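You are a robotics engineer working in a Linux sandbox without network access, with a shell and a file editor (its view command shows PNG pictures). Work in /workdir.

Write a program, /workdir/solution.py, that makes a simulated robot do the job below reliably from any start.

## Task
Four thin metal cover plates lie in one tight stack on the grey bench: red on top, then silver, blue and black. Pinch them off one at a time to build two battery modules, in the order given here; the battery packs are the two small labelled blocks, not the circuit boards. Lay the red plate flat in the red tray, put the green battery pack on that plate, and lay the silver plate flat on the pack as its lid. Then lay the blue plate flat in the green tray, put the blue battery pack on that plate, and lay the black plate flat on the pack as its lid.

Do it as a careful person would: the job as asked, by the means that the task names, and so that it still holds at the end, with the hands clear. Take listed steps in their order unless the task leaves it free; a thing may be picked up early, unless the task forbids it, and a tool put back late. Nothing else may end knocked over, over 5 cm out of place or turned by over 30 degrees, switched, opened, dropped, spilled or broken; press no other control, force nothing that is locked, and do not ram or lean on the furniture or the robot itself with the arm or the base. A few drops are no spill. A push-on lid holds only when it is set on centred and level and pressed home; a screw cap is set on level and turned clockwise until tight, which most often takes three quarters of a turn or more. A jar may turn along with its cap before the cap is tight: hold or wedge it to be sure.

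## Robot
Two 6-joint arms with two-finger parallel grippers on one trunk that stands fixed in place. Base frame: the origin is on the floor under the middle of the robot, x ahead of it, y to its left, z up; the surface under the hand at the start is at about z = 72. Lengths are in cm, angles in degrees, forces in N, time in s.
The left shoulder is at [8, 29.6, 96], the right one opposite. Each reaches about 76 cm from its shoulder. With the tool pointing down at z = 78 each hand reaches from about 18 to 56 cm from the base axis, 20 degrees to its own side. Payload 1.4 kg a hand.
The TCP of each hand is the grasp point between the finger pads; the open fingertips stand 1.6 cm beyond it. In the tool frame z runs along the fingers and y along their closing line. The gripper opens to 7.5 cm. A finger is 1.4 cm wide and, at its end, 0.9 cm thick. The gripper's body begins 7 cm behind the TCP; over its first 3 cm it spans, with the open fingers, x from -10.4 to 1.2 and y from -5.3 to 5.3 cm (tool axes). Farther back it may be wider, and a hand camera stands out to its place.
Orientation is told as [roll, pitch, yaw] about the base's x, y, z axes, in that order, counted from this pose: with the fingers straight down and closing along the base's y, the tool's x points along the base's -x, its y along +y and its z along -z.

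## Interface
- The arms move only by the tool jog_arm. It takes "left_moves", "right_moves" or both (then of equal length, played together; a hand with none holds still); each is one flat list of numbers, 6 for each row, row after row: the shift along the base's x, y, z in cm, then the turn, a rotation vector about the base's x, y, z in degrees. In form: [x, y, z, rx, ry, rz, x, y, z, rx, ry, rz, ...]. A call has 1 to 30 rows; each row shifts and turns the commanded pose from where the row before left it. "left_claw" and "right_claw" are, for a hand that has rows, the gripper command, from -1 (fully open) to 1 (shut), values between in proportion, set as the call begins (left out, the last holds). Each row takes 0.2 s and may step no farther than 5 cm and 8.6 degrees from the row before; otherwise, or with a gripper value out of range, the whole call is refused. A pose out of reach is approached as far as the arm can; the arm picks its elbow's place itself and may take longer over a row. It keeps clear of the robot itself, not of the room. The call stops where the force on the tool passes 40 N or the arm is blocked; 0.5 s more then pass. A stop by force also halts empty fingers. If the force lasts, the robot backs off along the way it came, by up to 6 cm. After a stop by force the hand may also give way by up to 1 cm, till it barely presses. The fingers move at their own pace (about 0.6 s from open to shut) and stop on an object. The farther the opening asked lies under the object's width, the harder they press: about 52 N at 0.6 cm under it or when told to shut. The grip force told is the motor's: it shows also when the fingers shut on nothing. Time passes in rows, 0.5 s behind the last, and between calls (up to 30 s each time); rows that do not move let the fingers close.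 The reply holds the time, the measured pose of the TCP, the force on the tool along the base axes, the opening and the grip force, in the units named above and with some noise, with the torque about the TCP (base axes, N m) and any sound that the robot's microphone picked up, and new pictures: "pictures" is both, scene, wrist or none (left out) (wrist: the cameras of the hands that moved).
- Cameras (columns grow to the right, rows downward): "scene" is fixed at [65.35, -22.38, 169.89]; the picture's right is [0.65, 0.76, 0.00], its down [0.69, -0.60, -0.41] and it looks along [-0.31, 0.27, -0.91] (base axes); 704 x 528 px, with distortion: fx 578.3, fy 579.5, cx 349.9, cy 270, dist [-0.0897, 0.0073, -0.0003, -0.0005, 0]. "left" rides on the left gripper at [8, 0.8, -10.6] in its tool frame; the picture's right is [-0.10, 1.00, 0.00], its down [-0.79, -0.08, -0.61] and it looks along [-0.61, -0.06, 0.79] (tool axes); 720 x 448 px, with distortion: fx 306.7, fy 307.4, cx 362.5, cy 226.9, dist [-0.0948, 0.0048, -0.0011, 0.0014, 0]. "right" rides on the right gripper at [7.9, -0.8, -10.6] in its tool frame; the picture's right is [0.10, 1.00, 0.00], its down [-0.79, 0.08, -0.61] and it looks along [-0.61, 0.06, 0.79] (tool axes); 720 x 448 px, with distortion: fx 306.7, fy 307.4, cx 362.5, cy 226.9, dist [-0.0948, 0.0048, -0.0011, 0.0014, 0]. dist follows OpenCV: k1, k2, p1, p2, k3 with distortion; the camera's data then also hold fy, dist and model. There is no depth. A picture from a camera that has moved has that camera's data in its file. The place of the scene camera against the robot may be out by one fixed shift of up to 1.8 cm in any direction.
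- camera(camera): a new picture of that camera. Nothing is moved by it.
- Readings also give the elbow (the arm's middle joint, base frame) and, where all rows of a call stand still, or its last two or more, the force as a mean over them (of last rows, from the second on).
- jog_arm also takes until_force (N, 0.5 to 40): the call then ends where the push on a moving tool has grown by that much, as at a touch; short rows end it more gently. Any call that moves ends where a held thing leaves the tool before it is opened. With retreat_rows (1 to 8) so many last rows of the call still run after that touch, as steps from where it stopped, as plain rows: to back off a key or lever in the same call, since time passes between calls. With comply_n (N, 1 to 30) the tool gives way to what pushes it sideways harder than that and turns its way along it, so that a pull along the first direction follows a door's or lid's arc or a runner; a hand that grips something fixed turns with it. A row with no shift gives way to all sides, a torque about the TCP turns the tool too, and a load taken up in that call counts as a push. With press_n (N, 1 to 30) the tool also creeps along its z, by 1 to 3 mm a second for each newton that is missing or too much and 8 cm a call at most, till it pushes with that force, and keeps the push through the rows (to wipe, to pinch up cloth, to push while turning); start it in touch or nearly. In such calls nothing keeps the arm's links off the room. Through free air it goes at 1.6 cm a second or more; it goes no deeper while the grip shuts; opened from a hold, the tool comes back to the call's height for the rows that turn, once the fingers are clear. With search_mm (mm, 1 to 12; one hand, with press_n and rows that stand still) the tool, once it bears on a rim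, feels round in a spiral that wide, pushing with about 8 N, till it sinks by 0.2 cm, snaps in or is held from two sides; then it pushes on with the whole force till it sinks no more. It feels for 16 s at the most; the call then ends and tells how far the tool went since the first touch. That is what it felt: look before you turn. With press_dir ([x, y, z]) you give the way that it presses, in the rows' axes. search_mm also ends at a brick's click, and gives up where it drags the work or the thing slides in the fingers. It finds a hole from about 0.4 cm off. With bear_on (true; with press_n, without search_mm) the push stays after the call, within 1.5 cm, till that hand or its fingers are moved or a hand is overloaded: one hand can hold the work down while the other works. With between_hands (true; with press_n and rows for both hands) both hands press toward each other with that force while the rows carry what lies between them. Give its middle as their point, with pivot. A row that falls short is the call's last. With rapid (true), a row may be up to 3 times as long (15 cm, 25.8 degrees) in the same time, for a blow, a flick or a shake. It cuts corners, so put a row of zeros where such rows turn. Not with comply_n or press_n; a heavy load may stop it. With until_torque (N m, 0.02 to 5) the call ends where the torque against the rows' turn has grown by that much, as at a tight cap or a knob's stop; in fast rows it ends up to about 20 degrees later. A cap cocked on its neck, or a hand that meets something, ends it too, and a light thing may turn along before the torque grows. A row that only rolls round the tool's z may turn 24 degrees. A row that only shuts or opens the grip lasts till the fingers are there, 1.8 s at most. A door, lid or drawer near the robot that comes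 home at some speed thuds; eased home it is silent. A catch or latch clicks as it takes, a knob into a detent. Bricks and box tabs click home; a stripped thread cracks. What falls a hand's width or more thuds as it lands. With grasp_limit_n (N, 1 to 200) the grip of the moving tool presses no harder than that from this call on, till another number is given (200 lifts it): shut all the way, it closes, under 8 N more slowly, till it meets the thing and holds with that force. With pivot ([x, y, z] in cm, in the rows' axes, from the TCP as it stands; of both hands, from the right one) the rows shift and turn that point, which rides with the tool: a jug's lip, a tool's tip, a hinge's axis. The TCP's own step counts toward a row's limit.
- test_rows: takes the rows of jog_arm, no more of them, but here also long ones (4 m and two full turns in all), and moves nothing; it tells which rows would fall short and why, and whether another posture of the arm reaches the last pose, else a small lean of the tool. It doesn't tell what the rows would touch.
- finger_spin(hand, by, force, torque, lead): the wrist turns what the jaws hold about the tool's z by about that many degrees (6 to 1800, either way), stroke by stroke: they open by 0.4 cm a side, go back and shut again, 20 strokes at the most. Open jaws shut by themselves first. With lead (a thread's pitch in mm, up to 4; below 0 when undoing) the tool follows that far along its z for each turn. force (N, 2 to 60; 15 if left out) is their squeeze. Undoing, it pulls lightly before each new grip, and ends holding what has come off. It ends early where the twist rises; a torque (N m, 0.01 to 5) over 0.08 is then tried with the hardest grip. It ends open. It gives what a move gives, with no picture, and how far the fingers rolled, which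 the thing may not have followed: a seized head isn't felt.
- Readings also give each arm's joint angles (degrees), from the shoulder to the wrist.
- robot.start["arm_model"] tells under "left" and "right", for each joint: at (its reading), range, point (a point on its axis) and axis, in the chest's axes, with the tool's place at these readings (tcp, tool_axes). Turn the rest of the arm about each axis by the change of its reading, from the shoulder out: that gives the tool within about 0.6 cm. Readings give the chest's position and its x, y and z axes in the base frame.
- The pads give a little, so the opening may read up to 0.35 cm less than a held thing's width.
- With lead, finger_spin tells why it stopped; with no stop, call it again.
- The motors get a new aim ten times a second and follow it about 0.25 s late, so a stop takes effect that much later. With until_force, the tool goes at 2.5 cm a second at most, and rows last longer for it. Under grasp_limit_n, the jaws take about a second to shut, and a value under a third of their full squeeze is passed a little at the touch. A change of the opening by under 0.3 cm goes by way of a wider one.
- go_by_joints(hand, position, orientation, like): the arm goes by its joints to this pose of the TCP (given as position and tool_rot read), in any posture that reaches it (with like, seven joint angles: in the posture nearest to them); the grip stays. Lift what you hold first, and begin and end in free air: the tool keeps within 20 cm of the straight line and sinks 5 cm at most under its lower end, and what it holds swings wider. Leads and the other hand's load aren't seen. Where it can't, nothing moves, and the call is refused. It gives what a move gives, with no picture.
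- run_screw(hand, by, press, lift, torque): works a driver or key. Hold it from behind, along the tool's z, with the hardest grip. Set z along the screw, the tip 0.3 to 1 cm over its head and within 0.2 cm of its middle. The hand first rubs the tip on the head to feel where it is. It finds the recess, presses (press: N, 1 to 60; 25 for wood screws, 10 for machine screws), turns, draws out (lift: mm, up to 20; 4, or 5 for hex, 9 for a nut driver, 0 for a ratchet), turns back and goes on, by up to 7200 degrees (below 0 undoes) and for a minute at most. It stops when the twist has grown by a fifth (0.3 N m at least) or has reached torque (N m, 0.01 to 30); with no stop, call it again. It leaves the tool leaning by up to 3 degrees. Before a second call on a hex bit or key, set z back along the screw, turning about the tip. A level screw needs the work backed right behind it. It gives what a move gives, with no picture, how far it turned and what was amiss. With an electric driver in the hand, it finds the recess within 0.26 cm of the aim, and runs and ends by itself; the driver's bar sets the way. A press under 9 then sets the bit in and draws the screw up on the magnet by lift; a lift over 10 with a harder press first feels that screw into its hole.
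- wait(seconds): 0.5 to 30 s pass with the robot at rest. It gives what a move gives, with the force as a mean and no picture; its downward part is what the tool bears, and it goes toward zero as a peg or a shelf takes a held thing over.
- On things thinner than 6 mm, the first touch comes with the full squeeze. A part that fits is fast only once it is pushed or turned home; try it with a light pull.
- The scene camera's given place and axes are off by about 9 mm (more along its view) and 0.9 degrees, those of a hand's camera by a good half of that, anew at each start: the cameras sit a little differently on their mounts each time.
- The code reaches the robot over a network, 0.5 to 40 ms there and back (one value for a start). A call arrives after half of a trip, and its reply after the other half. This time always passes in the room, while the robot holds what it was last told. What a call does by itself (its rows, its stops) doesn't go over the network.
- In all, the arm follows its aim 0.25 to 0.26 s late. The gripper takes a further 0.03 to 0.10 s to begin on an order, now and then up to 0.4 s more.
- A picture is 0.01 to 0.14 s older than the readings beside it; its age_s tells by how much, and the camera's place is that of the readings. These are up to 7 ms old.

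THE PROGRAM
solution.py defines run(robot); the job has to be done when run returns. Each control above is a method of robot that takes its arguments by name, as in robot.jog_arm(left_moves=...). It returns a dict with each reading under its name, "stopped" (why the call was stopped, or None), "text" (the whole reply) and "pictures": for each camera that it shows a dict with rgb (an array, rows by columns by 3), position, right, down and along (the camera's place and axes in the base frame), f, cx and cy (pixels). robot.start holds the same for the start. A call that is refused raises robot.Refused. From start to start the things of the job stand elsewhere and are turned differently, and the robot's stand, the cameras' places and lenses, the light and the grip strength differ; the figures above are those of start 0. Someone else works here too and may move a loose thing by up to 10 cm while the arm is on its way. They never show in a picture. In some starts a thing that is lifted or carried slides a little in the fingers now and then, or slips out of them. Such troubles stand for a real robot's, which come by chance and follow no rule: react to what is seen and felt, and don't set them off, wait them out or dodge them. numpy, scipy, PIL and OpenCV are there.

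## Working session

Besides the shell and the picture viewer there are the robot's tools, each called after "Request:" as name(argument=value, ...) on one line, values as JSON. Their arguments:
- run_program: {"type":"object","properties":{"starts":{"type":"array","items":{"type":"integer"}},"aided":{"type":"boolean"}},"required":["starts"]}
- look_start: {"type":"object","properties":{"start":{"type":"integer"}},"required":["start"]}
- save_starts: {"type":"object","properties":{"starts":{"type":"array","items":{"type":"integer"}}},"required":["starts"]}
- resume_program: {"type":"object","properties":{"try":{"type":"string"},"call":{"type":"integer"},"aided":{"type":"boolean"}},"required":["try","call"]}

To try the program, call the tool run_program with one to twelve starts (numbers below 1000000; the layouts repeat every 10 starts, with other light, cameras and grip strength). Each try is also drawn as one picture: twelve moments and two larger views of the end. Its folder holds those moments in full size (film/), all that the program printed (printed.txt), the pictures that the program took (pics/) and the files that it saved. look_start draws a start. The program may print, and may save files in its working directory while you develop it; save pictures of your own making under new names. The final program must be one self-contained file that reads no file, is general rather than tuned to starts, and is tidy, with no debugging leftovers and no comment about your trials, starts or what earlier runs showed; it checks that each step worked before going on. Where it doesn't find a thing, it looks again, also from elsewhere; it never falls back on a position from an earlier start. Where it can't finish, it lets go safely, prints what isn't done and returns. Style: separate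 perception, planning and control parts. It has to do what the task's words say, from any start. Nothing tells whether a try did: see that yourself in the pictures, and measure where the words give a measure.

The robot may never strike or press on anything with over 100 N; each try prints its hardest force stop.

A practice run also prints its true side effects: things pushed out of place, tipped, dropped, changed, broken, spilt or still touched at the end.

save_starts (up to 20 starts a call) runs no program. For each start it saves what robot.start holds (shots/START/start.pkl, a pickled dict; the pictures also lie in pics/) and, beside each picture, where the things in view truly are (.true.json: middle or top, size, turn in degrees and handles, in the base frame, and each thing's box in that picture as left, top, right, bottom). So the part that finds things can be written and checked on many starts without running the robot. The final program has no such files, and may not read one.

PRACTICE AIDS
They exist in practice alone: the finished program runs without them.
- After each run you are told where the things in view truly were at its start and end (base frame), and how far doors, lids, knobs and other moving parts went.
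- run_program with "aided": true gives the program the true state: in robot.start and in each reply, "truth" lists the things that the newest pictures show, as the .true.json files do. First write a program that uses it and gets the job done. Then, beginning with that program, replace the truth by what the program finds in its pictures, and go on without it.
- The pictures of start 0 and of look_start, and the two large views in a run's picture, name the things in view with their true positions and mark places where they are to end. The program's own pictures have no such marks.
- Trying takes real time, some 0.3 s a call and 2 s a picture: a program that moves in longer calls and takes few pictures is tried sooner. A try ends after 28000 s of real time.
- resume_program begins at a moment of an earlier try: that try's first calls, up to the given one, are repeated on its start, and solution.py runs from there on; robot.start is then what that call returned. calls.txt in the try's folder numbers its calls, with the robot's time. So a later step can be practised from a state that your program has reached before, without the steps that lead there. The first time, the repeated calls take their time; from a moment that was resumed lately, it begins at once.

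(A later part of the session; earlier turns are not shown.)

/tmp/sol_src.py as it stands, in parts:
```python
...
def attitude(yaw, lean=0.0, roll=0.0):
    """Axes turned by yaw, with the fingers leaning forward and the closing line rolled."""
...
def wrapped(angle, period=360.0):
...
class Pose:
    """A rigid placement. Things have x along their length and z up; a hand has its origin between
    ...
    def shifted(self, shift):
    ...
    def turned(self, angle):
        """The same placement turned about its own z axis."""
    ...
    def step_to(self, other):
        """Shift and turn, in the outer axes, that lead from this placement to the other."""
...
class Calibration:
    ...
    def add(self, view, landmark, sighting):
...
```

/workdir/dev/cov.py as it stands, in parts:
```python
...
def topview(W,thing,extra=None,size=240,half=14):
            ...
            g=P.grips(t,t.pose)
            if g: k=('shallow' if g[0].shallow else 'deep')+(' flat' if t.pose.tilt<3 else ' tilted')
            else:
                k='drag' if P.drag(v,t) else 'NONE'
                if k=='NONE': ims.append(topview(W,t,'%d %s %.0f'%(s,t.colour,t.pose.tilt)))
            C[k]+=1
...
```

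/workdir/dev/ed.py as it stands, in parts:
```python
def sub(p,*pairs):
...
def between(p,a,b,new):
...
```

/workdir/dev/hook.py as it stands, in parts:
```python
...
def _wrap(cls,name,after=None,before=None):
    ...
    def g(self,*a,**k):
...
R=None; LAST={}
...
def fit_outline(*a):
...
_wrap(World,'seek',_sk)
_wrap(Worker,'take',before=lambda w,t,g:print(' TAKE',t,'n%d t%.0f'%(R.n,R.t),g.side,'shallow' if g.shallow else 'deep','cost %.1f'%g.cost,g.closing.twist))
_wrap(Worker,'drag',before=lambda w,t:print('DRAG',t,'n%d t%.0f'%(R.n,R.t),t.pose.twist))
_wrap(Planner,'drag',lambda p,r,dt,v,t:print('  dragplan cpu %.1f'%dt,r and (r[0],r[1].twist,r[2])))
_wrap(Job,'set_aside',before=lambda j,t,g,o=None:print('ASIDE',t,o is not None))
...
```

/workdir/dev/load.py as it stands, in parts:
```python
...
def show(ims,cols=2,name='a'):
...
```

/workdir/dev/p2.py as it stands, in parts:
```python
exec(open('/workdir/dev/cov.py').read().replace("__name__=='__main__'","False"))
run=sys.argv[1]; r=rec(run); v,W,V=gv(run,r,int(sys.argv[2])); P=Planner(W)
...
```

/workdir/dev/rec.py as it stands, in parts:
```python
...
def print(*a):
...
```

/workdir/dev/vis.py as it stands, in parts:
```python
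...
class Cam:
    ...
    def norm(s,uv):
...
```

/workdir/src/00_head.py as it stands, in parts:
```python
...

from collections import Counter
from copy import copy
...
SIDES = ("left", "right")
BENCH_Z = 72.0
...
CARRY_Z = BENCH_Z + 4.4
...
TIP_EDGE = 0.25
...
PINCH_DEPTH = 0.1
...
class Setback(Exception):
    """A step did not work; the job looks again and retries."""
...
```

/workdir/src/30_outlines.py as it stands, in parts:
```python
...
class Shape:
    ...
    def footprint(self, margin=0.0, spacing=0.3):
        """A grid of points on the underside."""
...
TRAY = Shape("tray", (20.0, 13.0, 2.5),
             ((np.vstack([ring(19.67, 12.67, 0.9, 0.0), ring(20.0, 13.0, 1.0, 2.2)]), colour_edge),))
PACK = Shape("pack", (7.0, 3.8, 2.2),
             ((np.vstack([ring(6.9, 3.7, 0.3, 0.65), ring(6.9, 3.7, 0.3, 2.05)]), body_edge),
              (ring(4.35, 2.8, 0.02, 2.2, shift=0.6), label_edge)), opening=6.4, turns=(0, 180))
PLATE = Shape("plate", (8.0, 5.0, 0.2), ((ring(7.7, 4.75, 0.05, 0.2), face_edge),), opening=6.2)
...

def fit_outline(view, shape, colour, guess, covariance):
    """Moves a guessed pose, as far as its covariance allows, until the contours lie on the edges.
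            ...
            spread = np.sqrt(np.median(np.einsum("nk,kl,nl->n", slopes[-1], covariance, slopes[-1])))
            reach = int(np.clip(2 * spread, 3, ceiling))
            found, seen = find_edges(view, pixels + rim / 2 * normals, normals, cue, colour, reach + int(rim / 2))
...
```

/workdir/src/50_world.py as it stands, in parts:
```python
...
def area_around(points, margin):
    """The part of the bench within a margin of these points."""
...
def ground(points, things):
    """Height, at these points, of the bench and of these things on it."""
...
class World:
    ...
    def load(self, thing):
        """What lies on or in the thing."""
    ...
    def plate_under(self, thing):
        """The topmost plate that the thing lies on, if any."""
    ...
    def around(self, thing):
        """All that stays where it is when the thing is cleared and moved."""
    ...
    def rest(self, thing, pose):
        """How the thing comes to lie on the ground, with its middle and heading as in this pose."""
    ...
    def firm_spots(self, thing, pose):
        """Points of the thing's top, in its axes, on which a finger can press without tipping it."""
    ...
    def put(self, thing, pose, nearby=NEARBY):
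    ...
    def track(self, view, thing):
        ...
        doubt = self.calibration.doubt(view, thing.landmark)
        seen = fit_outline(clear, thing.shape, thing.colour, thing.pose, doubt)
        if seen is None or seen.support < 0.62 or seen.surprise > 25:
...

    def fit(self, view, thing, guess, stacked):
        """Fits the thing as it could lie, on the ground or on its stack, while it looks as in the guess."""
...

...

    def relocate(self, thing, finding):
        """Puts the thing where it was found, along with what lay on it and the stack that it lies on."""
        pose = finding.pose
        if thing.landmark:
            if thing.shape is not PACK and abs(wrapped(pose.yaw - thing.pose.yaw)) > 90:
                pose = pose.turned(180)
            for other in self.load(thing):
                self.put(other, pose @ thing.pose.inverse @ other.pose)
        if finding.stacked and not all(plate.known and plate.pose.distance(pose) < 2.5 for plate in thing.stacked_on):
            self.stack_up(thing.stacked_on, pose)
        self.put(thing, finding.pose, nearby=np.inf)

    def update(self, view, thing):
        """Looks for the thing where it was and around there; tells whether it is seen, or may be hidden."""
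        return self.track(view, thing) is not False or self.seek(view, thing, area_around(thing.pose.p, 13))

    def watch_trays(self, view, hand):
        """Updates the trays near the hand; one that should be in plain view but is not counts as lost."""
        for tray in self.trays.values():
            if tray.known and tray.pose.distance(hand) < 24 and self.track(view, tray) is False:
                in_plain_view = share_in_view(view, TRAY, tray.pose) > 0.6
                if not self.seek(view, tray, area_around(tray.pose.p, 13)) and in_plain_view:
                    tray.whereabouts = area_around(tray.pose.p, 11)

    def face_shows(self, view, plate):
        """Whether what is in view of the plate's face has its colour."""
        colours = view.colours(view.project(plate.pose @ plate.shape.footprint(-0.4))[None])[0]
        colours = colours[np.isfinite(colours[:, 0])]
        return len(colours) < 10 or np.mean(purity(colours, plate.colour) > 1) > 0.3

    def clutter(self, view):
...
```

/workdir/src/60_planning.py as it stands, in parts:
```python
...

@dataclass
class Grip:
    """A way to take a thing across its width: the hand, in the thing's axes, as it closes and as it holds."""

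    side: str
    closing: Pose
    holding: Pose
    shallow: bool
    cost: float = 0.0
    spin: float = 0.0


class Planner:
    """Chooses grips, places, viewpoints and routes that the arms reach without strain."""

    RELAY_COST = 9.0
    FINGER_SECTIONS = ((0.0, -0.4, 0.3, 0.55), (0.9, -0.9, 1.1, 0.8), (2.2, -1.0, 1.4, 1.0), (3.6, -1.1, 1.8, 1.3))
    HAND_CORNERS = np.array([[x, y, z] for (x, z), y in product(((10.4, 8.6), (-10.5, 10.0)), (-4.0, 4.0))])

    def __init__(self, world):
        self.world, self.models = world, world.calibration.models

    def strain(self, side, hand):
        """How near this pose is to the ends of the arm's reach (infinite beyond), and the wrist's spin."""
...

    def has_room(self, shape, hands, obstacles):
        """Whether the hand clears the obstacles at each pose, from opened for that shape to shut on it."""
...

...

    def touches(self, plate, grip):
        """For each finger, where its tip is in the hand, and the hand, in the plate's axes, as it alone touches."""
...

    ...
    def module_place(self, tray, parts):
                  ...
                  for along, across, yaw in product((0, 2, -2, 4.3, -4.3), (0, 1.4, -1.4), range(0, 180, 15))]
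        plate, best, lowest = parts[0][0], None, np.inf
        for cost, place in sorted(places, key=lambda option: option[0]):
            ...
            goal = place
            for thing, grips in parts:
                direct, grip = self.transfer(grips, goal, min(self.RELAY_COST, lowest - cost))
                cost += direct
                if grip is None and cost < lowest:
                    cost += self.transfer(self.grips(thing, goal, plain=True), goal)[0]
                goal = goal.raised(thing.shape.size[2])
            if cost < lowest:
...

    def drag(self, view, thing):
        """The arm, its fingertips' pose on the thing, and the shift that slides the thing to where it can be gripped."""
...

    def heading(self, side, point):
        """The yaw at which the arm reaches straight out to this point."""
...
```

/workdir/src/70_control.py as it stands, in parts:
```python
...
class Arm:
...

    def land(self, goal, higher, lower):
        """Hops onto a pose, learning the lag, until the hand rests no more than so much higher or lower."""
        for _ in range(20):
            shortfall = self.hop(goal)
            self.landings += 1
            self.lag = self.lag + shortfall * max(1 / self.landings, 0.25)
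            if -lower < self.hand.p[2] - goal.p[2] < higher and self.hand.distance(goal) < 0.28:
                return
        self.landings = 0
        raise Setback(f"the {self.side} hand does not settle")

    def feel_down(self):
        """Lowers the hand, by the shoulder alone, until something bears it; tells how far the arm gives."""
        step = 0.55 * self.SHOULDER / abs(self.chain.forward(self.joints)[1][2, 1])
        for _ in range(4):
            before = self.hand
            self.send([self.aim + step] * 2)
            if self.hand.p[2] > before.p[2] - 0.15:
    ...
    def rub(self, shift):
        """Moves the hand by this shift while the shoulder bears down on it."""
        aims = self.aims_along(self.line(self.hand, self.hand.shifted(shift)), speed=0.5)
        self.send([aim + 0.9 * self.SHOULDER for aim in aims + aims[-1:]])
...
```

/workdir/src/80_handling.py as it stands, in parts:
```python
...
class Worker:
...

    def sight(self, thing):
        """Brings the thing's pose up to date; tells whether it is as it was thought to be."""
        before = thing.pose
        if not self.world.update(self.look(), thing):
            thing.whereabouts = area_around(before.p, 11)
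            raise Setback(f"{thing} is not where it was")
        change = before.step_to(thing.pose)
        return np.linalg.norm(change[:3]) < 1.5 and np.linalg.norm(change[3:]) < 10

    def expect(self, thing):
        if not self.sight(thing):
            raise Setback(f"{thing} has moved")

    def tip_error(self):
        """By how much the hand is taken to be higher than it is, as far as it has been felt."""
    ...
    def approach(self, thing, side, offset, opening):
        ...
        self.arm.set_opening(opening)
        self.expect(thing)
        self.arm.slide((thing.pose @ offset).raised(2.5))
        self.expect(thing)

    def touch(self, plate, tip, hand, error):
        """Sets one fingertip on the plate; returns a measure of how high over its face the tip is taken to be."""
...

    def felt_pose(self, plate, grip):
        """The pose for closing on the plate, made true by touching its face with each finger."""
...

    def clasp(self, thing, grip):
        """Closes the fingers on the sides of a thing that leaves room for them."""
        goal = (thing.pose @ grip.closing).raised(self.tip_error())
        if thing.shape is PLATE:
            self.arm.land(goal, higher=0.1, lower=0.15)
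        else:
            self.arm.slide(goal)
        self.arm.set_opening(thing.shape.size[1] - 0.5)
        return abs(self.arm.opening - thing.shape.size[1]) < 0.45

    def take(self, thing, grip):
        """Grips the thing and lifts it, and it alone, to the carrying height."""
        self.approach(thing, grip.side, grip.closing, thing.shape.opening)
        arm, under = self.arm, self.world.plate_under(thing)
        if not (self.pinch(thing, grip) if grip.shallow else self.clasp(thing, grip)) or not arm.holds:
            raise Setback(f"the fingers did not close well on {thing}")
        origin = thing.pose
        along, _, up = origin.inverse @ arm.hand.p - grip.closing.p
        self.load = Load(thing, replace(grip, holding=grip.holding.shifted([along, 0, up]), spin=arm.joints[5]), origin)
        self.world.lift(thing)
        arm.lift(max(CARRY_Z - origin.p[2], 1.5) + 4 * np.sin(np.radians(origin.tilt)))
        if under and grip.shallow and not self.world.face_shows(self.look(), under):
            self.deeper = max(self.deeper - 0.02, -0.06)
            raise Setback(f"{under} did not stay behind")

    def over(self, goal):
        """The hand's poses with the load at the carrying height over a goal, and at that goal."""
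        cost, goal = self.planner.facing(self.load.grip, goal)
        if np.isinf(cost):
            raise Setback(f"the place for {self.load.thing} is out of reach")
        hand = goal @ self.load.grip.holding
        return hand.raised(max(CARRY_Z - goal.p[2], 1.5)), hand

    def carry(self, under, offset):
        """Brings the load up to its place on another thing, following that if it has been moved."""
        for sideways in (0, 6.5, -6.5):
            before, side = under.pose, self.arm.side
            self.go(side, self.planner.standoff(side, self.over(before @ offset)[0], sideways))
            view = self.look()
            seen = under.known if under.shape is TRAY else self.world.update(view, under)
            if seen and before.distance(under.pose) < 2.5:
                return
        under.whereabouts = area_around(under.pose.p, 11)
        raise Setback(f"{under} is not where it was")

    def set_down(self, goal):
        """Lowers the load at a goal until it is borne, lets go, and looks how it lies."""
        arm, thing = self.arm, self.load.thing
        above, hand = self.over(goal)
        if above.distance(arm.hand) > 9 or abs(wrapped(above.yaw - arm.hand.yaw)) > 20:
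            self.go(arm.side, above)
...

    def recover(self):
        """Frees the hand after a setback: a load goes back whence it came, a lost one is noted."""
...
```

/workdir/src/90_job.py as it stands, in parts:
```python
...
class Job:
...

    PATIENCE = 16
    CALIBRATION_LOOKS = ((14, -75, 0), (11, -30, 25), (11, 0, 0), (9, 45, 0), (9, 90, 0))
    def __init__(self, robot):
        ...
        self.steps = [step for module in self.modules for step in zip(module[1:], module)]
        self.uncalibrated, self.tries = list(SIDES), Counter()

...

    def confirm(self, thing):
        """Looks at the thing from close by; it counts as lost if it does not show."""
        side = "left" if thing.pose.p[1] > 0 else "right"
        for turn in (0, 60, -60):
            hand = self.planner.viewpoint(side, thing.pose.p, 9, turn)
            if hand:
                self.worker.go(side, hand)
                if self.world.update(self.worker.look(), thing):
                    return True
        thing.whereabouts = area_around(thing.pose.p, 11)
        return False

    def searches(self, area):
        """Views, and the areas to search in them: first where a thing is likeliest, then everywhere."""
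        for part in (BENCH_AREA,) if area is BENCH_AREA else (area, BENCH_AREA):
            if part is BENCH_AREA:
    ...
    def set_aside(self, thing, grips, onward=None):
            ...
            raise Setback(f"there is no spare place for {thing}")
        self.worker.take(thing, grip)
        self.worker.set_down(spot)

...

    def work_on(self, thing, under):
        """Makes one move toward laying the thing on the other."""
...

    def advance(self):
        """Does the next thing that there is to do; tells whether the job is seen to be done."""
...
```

View /workdir/pics/a.png

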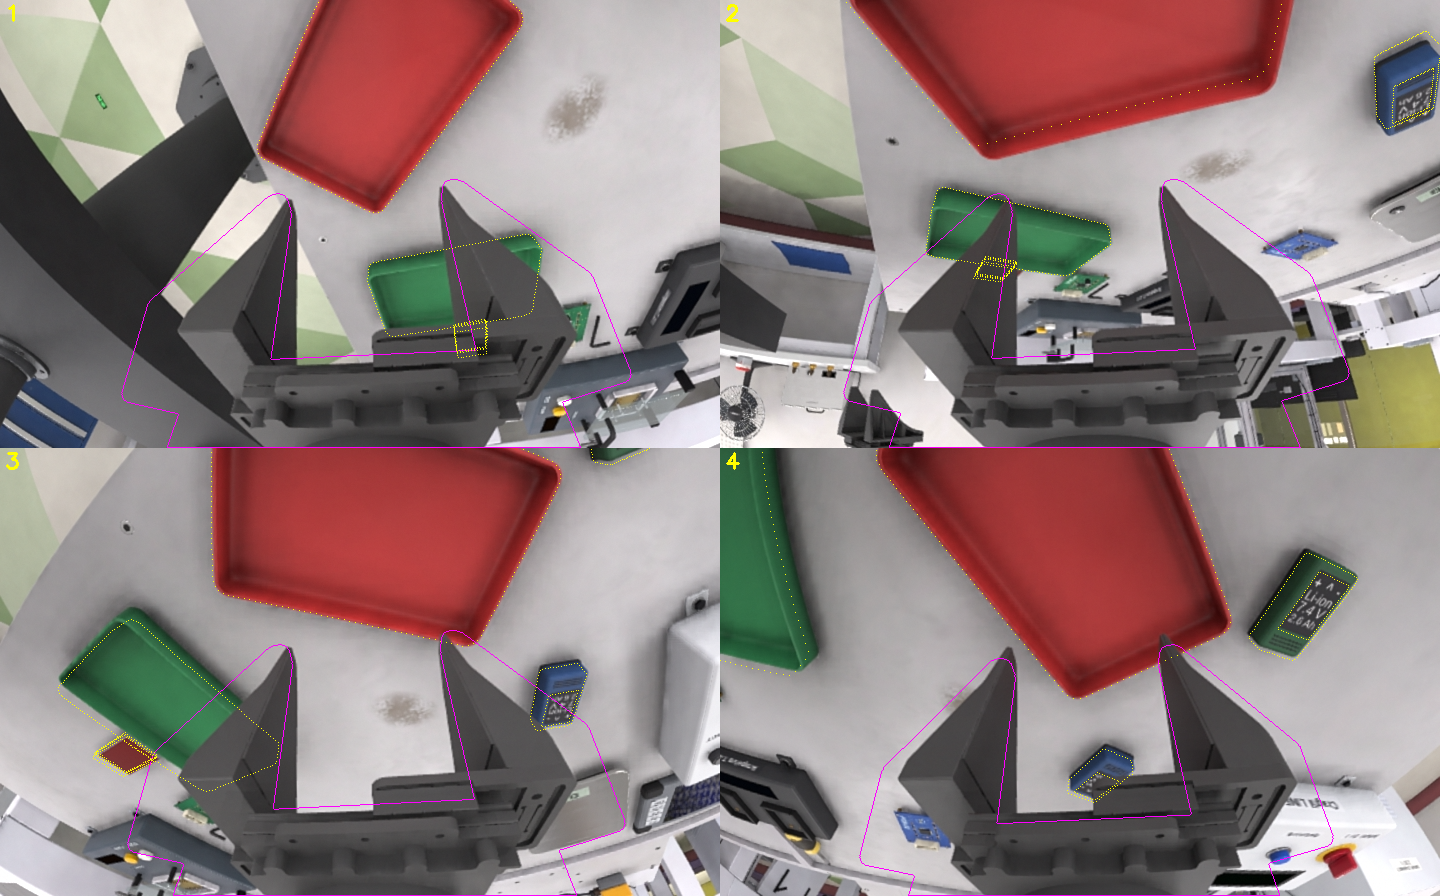

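```bash
cd /workdir; cp -r src bak/src_b; python3 - <<'E'
exec(open('dev/ed.py').read())
# ---- perception
sub('30_outlines.py','def fit_outline(view, shape, colour, guess, covariance):','def fit_outline(view, shape, colour, guess, covariance, sigmas=2):',
'np.clip(2 * spread, 3, ceiling)','np.clip(sigmas * spread, 3, ceiling)')
between('50_world.py','        seen = fit_outline(clear, thing.shape, thing.colour, thing.pose, doubt)','    def fit(self','''        for sigmas, least_support in ((2, 0.66), (5, 0.75)):
            seen = fit_outline(clear, thing.shape, thing.colour, thing.pose, doubt, sigmas)
            if seen and seen.support > least_support and seen.surprise < 25:
                self.calibration.add(view, thing.landmark, seen)
                return True
        return False

''')
between('50_world.py','    def relocate(self','    def watch_trays','''    def relocate(self, thing, finding):
        """Puts the thing where it was found: a tray with its contents, a plate with its stack."""
        pose = finding.pose
        if thing.shape is TRAY and thing.landmark:
            move = pose.turned(180 * round((thing.pose.yaw - pose.yaw) / 180)) @ thing.pose.inverse
            for other in self.load(thing):
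                self.put(other, move @ other.pose)
        if finding.stacked and not all(plate.known and plate.pose.distance(pose) < 2.5 for plate in thing.stacked_on):
            self.stack_up(thing.stacked_on, pose)
        self.put(thing, pose, nearby=np.inf)

    def update(self, view, thing):
        """Looks for the thing where it was and around there; tells whether it is seen, or may be hidden."""
        return self.track(view, thing) is not False or self.seek(view, thing, area_around(thing.pose.p, 13))

    def review(self, view, thing):
        """Looks for the packs and plates next to a thing, which it may have shifted, and under it."""
        neighbours = [other for other in self.around(thing)
                      if other.shape is not TRAY and other.pose.distance(thing.pose) < 10]
        for other in sorted(neighbours, key=lambda other: -other.layer):
            above = [plate for plate in self.known if other in plate.stacked_on]
            tracked = self.track(view, other)
            if (tracked is False or above and not tracked) and self.seek(view, other, area_around(other.pose.p, 7)):
                for plate in above:
                    if plate.pose.distance(other.pose) > 1:
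                        plate.stacked_on = ()
                        self.put(plate, self.rest(plate, plate.pose))

''')
# ---- planning
between('60_planning.py','@dataclass\nclass Grip','class Planner','''@dataclass
class Grip:
    """A way to take a thing across its width: the hand, in the thing's axes, as it closes and as it holds."""

    closing: Pose
    holding: Pose
    shallow: bool
    risk: float
    side: str = None
    strain: float = 0.0
    spin: float = 0.0

    @property
    def cost(self):
        return self.risk + self.strain


''')
sub('60_planning.py','''        self.world, self.models = world, world.calibration.models
''','''        self.world, self.models = world, world.calibration.models
        self.tried = defaultdict(list)
''','''    RELAY_COST = 9.0
''','''    RELAY_COST = 9.0
    CLEARANCE = 0.35
''')
sub('00_head.py','from collections import Counter','from collections import Counter, defaultdict')
between('60_planning.py','    def has_room(','    def touches(','''    def has_room(self, hands, gaps, obstacles, margin=0.0):
        """Whether the hand clears the obstacles at each pose, while its fingers move between two gaps."""
        fingers = np.array([[x, sign * y, z] for z, back, front, thickness in self.FINGER_SECTIONS
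                            for x in np.linspace(back - margin, front + margin, 6) for sign in (-1, 1)
                            for y in np.linspace(gaps[0] / 2, gaps[1] / 2 + thickness + margin, 7)])
        points = np.array([hand @ fingers for hand in hands])
        lowest = np.array([(hand @ self.HAND_CORNERS)[:, 2].min() for hand in hands])
        return (points[..., 2] > ground(points, obstacles) - 0.05).all(1) & (lowest > BENCH_Z + 3.5)

    def repeats(self, thing, side, hand):
        """How often the hand has been about there, in the thing's axes, in vain."""
        return sum(other_side == side and other.distance(hand) < 0.5 and abs(wrapped(other.yaw - hand.yaw)) < 20
                   for other_side, other in self.tried[thing])

    @staticmethod
    def plate_grips(plain):
        """Grips on a plate's edges, each finger reaching just beneath its face or well beyond it."""
        _, width, thickness = PLATE.size
        reaches = (PINCH_DEPTH, 0.4, 0.65)
        depths = zip(reaches, reaches) if plain else product(reaches, repeat=2)
        places, leans = ((0,), (0, 7, 14)) if plain else (np.arange(-4, 5) * 0.8, (0, 7, 14, -12, 24, -24))
        for (right, left), along, lean in product(depths, places, leans):
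            shallow = min(right, left) == PINCH_DEPTH
            if not shallow or 0 <= lean <= 14 and abs(along) < 3:
                roll = np.degrees((right - left) / width)
                tips = Pose([along, 0, thickness - (right + left) / 2], attitude(0, lean, roll))
                hand = tips @ Pose([TIP_EDGE * np.sign(lean), 0, 0])
                askew = np.array([lean / 6, along / 1.2, roll / 3] if shallow else [lean / 16, along / 2.4, roll / 5])
                yield Grip(hand, hand, shallow, askew @ askew + 0.65 - min(right, left))

    @staticmethod
    def pack_grips(plain):
        """Grips on a pack's sides; a rolled hand reaches farther, and the pack turns to its fingers."""
        places, rolls = ((0,), (0,)) if plain else ((0, 1.5, -1.5), (0, 7, -7, 14, -14, 19, -19))
        for along, lean, roll in product(places, (0, 8, 16, 24, 31), rolls):
            holding = Pose([along + 0.8 * np.tan(np.radians(lean)), 0, 0.6 + lean / 150], attitude(0, lean))
            closing = holding.raised(2.0 * np.sin(np.radians(abs(roll)))) @ Pose(R=attitude(0, 0, roll))
            yield Grip(closing, holding, False, (lean / 20) ** 2 + (along / 1.2) ** 2 + (roll / 8) ** 2)

    def grips(self, thing, pose, plain=False):
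        """The grips, or just the plain ones, with which the arms can take the thing there, the easiest first."""
        shape, obstacles, grips = thing.shape, self.world.around(thing), []
        can_feel = pose.tilt < 12 and len(self.world.firm_spots(thing, pose)) > 0
        ways = [replace(grip, closing=turn @ grip.closing, holding=turn @ grip.holding)
                for grip in (self.plate_grips if shape is PLATE else self.pack_grips)(plain)
                for turn in (Pose(), Pose().turned(180)) if can_feel or not grip.shallow]
        deepest = [(pose @ grip.closing).raised(0 if grip.shallow or shape is PACK else -0.25) for grip in ways]
        fitting, roomy = (self.has_room(deepest, (shape.size[1] - 0.6, shape.opening), obstacles, margin)
                          for margin in (0, self.CLEARANCE))
        for (grip, at_ease), side in product(compress(zip(ways, roomy), fitting), SIDES):
            strain, spin = self.column_strain(side, pose @ grip.closing)
            if np.isfinite(strain):
                risk = grip.risk + 3 * (not at_ease) + 3 * (grip.shallow and pose.tilt > 1)
                strain += 0 if plain else self.repeats(thing, side, grip.closing)
                grips.append(replace(grip, risk=risk, side=side, strain=strain, spin=spin))
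        return sorted(grips, key=lambda grip: grip.cost)

''')
sub('60_planning.py','''plate, best, lowest = parts[0][0], None, np.inf''','''plate, best, lowest = parts[0][0], None, 8 * self.RELAY_COST''',
'''            for thing, grips in parts:
                direct, grip = self.transfer(grips, goal, min(self.RELAY_COST, lowest - cost))
                cost += direct
                if grip is None and cost < lowest:
                    cost += self.transfer(self.grips(thing, goal, plain=True), goal)[0]
''','''            for thing, grips in parts:
                direct, grip = self.transfer(grips, goal, min(self.RELAY_COST, lowest - cost))
                cost += direct
                if grip is None and cost < lowest:
                    cost += self.transfer(self.grips(thing, goal, plain=True), goal, lowest - cost)[0]
''')
between('60_planning.py','    def drag(self, view, thing):','    def heading(','''    def slides(self, thing):
        """Costs and halfway and end poses of the straight ways along which the thing slides, never uphill."""
        least = 6 if self.tried[thing] else 1.5
        for heading in range(0, 360, 20):
            way, stations = attitude(heading)[:, 0], []
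            for distance in np.arange(0, 12.1, 0.5):
                stations.append(self.world.rest(thing, thing.pose.shifted(way * distance)))
                if stations[-1].p[2] > min(station.p[2] for station in stations) + 0.06:
                    break
                if distance in (2, 3, 4, 5.5, 7.5, 9.5, 12):
                    yield max(distance, 2 * least - distance) / 4, stations[len(stations) // 2], stations[-2]

    def rubbing_hand(self, thing, halfway, end):
        """The cost, the arm and its fingertips' pose, in the thing's axes, that best slide the thing to the end."""
        pose, (length, width, height) = thing.pose, thing.shape.size
        way = (end.p - pose.p) / end.distance(pose)
        lead = (way @ pose.R - 10 * pose.R[2])[:2] * (1 if thing.shape is PLATE else -1)
        ideal = np.r_[lead / np.abs(lead / [length / 2 - 1.3, width / 2 - 1.3]).max(), height]
        firm = self.world.firm_spots(thing, pose)
        spots = [ideal, np.array([0, 0, height]), ideal * [1, -1, 1], ideal * [-1, 1, 1]]
        options = []
        for spot, lean, yaw in product(spots, (0, 15, 30), range(0, 360, 30)):
            spot = firm[np.linalg.norm(firm - spot, axis=1).argmin()] if len(firm) else spot
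            hands = [Pose(station @ spot, attitude(yaw, lean)) for station in (pose, halfway, end)]
            options.append((np.linalg.norm(spot - ideal) / 3 + lean / 15, hands))
        best = (np.inf, None, None)
        for cost, hands in sorted(options, key=lambda option: option[0]):
            raised = [hand.raised(0.4) for hand in hands]
            if cost < best[0] and self.has_room(raised, (0, 0.6), self.world.around(thing), self.CLEARANCE).all():
                for side in SIDES:
                    offset = pose.inverse @ hands[0]
                    strain = max(self.column_strain(side, hand)[0] for hand in hands[::2])
                    total = cost + strain + 2 * self.repeats(thing, side, offset)
                    best = (total, side, offset) if total < best[0] else best
        return best

    def drag(self, view, thing):
        """The arm, its fingertips' pose on the thing, and where it slides the thing so that it can be gripped."""
        cluttered, best, lowest = self.world.clutter(view), None, 30
        for cost, halfway, end in sorted(self.slides(thing), key=lambda slide: slide[0]):
            if cost < lowest and not any(cluttered(pose @ thing.shape.footprint(0.8)) for pose in (halfway, end)):
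                cost += min((grip.risk + grip.strain / 3 for grip in self.grips(thing, end, plain=True)), default=15)
                effort, side, offset = self.rubbing_hand(thing, halfway, end) if cost < lowest else (np.inf, None, None)
                if cost + effort < lowest:
                    best, lowest = (side, offset, end), cost + effort
        return best

''')
# ---- control
between('70_control.py','    def land(','    def feel_down','''    def land(self, goal, higher, lower):
        """Hops onto a pose, learning the lag, until the hand rests no more than so much higher or lower."""
        held_up = 0
        for _ in range(20):
            shortfall = self.hop(goal)
            self.landings += 1
            self.lag = self.lag + shortfall * max(1 / self.landings, 0.25)
            height = self.hand.p[2] - goal.p[2]
            if -lower < height < higher and self.hand.distance(goal) < 0.28:
                return
            held_up = held_up + 1 if height > higher else 0
            if held_up > 4:
                break
        self.landings = 0
        raise Setback(f"the {self.side} hand does not settle")

''')
sub('70_control.py','''        """Moves the hand by this shift while the shoulder bears down on it."""
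        aims = self.aims_along(self.line(self.hand, self.hand.shifted(shift)), speed=0.5)''','''        """Moves the hand by this shift, aiming farther by what it will lag, while the shoulder bears down."""
        goal = self.hand.shifted(shift * (1 + 0.5 / np.linalg.norm(shift)))
        aims = self.aims_along(self.line(self.hand, goal), speed=0.6)''')
# ---- handling
between('80_handling.py','    def sight(','    def tip_error','''    def sight(self, thing):
        """Brings the thing's pose up to date; one that is not about where it was has to be found anew."""
        before = thing.pose
        seen = self.world.update(self.look(), thing)
        change = before.step_to(thing.pose)
        if not seen or np.linalg.norm(change[:3]) > 1.5 or np.linalg.norm(change[3:]) > 10:
            thing.whereabouts = area_around(thing.pose.p, 4 if seen else 11)
            raise Setback(f"{thing} is not where it was")

''')
s=open('src/80_handling.py').read().replace('self.expect(','self.sight(')
open('src/80_handling.py','w').write(s)
sub('80_handling.py','''        self.arm.slide((thing.pose @ offset).raised(2.5))
        self.sight(thing)
''','''        self.arm.slide((thing.pose @ offset).raised(2.5))
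        self.sight(thing)
        self.planner.tried[thing].append((side, offset))
''')
between('80_handling.py','    def touch(','    def felt_pose','''    def touch(self, thing, tip, hand, error):
        """Sets one fingertip on the thing; returns a measure of how high over its top the tip is taken to be."""
        arm = self.arm
        arm.set_opening(2 * abs(tip[1]))
        goal = (thing.pose @ hand).raised(error)
        arm.slide(goal.raised(1.2), goal.raised(0.1))
        give, joints = arm.feel_down(), arm.joints
        arm.lift(1.2)
        return lambda: (thing.pose.inverse @ arm.model.hand(joints) @ tip)[2] + give - thing.shape.size[2]

''')
between('80_handling.py','    def clasp(','    def over(','''    def clasp(self, thing, grip):
        """Closes the fingers on the sides of a thing that leaves room for them."""
        arm = self.arm
        if not self.tip_errors[arm.side] and len(self.world.firm_spots(thing, thing.pose)):
            error = self.touch(thing, *self.planner.touches(thing, grip)[0], self.tip_error())
            arm.set_opening(thing.shape.opening)
            self.sight(thing)
            self.tip_errors[arm.side].append(error())
        play = 0.17 if thing.shape is PLATE else 0.3
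        arm.land((thing.pose @ grip.closing).raised(self.tip_error()), higher=play, lower=play)
        arm.set_opening(thing.shape.size[1] - 0.5)
        return abs(arm.opening - thing.shape.size[1]) < 0.45

    def left_behind(self, plate, thoroughly):
        """Whether the plate that lay under the load still shows in its place or, at a thorough look, near it."""
        if self.world.face_shows(self.look(), plate):
            return True
        if thoroughly:
            self.go(self.arm.side, self.planner.standoff(self.arm.side, self.arm.hand.raised(1), 6.5))
        return thoroughly and self.world.seek(self.look(), plate, area_around(plate.pose.p, 9))

    def take(self, thing, grip):
        """Grips the thing and lifts it, and it alone, to the carrying height."""
        self.approach(thing, grip.side, grip.closing, thing.shape.opening)
        arm, under = self.arm, self.world.plate_under(thing)
        if not (self.pinch(thing, grip) if grip.shallow else self.clasp(thing, grip)) or not arm.holds:
            raise Setback(f"the fingers did not close well on {thing}")
        origin = thing.pose
        along, _, up = origin.inverse @ arm.hand.raised(-self.tip_error()).p - grip.closing.p
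        holding = grip.holding.shifted([along, 0, up + self.tip_error()])
        self.load = Load(thing, replace(grip, holding=holding, spin=arm.joints[5]), origin)
        self.world.lift(thing)
        arm.lift(max(CARRY_Z - origin.p[2], 1.5) + 4 * np.sin(np.radians(origin.tilt)))
        if under and grip.shallow and not self.left_behind(under, thoroughly=len(self.planner.tried[thing]) > 1):
            self.deeper = max(self.deeper - 0.02, -0.06)
            raise Setback(f"{under} did not stay behind")
        self.planner.tried[thing].clear()

''')
between('80_handling.py','    def drag(','    def recover','''    def drag(self, thing, side, offset, end):
        """Slides the thing, by the fingertips on its top, to where it can be gripped."""
        self.approach(thing, side, offset, 0.6)
        arm, start = self.arm, (thing.pose @ offset).raised(self.tip_error())
        arm.slide(start.raised(0.2))
        arm.feel_down()
        if arm.hand.p[2] > start.p[2] + 0.55:
            raise Setback(f"the fingers did not get down to {thing}")
        thing.whereabouts = area_around(end.p, 4)
        arm.rub((end @ offset).p - (thing.pose @ offset).p)
        arm.lift(5)
        self.planner.tried[thing].clear()

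''')
# ---- job
sub('90_job.py','self.uncalibrated, self.tries = list(SIDES), Counter()','self.uncalibrated, self.drags, self.stuck = list(SIDES), Counter(), []',
'PATIENCE = 16','PATIENCE = 24')
between('90_job.py','    def confirm(','    def searches','''    def confirm(self, thing):
        """Looks at the thing and its neighbours from close by; it counts as lost if it does not show."""
        side = "left" if thing.pose.p[1] > 0 else "right"
        for turn in (0, 60, -60):
            hand = self.planner.viewpoint(side, thing.pose.p, 9, turn)
            if hand:
                self.worker.go(side, hand)
                view = self.worker.look()
                if self.world.update(view, thing):
                    self.world.review(view, thing)
                    return True
        thing.whereabouts = area_around(thing.pose.p, 11)
        return False

''')
between('90_job.py','    def work_on(','    def advance','''    def take(self, thing, grip):
        self.worker.take(thing, grip)
        self.drags[thing] = 0
        self.stuck = [other for other in self.stuck if other is not thing]

    def loosen(self, thing, grips):
        """Drags a thing that is hard to grip, or else clears a pack next to it; tells whether it did either."""
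        misses = len(self.planner.tried[thing]) * (0.5 if thing.stacked_on else 1.3)
        hardship = misses + min((grip.risk for grip in grips), default=np.inf)
        if hardship < 2.8 + 2 * self.drags[thing]:
            return False
        plan = self.planner.drag(self.worker.survey(), thing)
        if plan:
            self.drags[thing] += 1
            self.worker.drag(thing, *plan)
            return True
        for pack in self.world.packs.values():
            if hardship > 8 and pack is not thing and pack.pose.distance(thing.pose) < 10 and not self.world.load(pack):
                self.stuck.append(thing)
                self.set_aside(pack, self.planner.grips(pack, pack.pose))
                return True
        if not grips:
            raise Setback(f"there is no way to take {thing}")
        return False

    def work_on(self, thing, under):
        """Makes one move toward laying the thing on the other."""
        in_the_way = set(self.stuck + self.world.load(thing) + self.world.load(under)) - {thing}
        moved = max(in_the_way, key=lambda other: other.layer, default=thing)
        grips = self.planner.grips(moved, moved.pose)
        if self.loosen(moved, grips):
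            return
        if in_the_way:
            self.set_aside(moved, grips)
            return
        offset = self.place_on(under, thing, grips)
        grip = self.planner.transfer(grips, under.pose @ offset, self.planner.RELAY_COST + grips[0].cost)[1]
        if grip is None:
            self.set_aside(thing, grips, under.pose @ offset)
            return
        self.take(thing, grip)
        self.worker.carry(under, offset)
        if self.open_steps()[0] != (thing, under):
            raise Setback(f"{under} has been disturbed")
        self.worker.set_down(under.pose @ offset)

''')
sub('90_job.py','''        self.worker.take(thing, grip)
        self.worker.set_down(spot)''','''        self.take(thing, grip)
        self.worker.set_down(spot)''')
s=open('dev/hook.py').read()
s=s.replace("_wrap(Worker,'drag',before=lambda w,t:print('DRAG',t,'n%d t%.0f'%(R.n,R.t),t.pose.twist))","_wrap(Worker,'drag',before=lambda w,t,s,o,e:print('DRAG',t,'n%d'%R.n,t.pose.p,'tilt %.0f'%t.pose.tilt,'to',e.p))")
s=s.replace("""'cost %.1f'%g.cost""","""'risk %.1f strain %.1f'%(g.risk,g.strain)""").replace("r and (r[0],r[1].twist,r[2])","r and (r[0],r[1].twist)")
open('dev/hook.py','w').write(s)
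s=open('dev/p1.py').read().replace("r[1].twist,r[2])","r[1].twist,r[2].p)")
open('dev/p1.py','w').write(s)
s=open('dev/cov.py').read()
s=s.replace("""            if g: k=('shallow' if g[0].shallow else 'deep')+(' flat' if t.pose.tilt<3 else ' tilted')
            else:
                k='drag' if P.drag(v,t) else 'NONE'
                if k=='NONE': ims.append(topview(W,t,'%d %s %.0f'%(s,t.colour,t.pose.tilt)))""","""            risk=min([x.risk for x in g],default=np.inf)
            if risk<2.8: k=('shallow' if g[0].shallow else 'deep')+(' flat' if t.pose.tilt<3 else ' tilted')
            else:
                d=P.drag(v,t); e=min([x.risk for x in P.grips(t,d[2])],default=np.inf) if d else np.inf
                k='drag' if e<2.8 else 'drag poor' if d else 'risky' if g else 'NONE'
                if k!='drag': ims.append(topview(W,t,'%d %s %.0f %s r%.1f e%.1f'%(s,t.colour,t.pose.tilt,k,risk,e)))""")
open('dev/cov.py','w').write(s)
E
python3 dev/p1.py 0 | grep -v '^\[(array'; python3 dev/cov.py 3
```

```text
start 0 []
   grips 0.5s 42 right True 0.55 [0.  0.  0.1 0.  0.  0. ]
   grips 0.5s    grips 0.4s    module 2.2s [  2.   -0.    0.4  -0.   -0.  135. ] [np.float64(0.5676608745528786), np.float64(0.17330188838700342), np.float64(0.5675608565651566)]
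   spare 0.7s [ 33. -27.  72.   0.   0.  90.]
   drag 3.8s ('right', array([  2.06,   1.16,   0.2 ,   0.  ,   0.  , -89.73]), array([ 41.5 , -25.28,  72.6 ]))
Counter({'deep tilted': 54, 'shallow flat': 45, 'drag': 11, 'deep flat': 9, 'drag poor': 1}) 320.0946190357208
```

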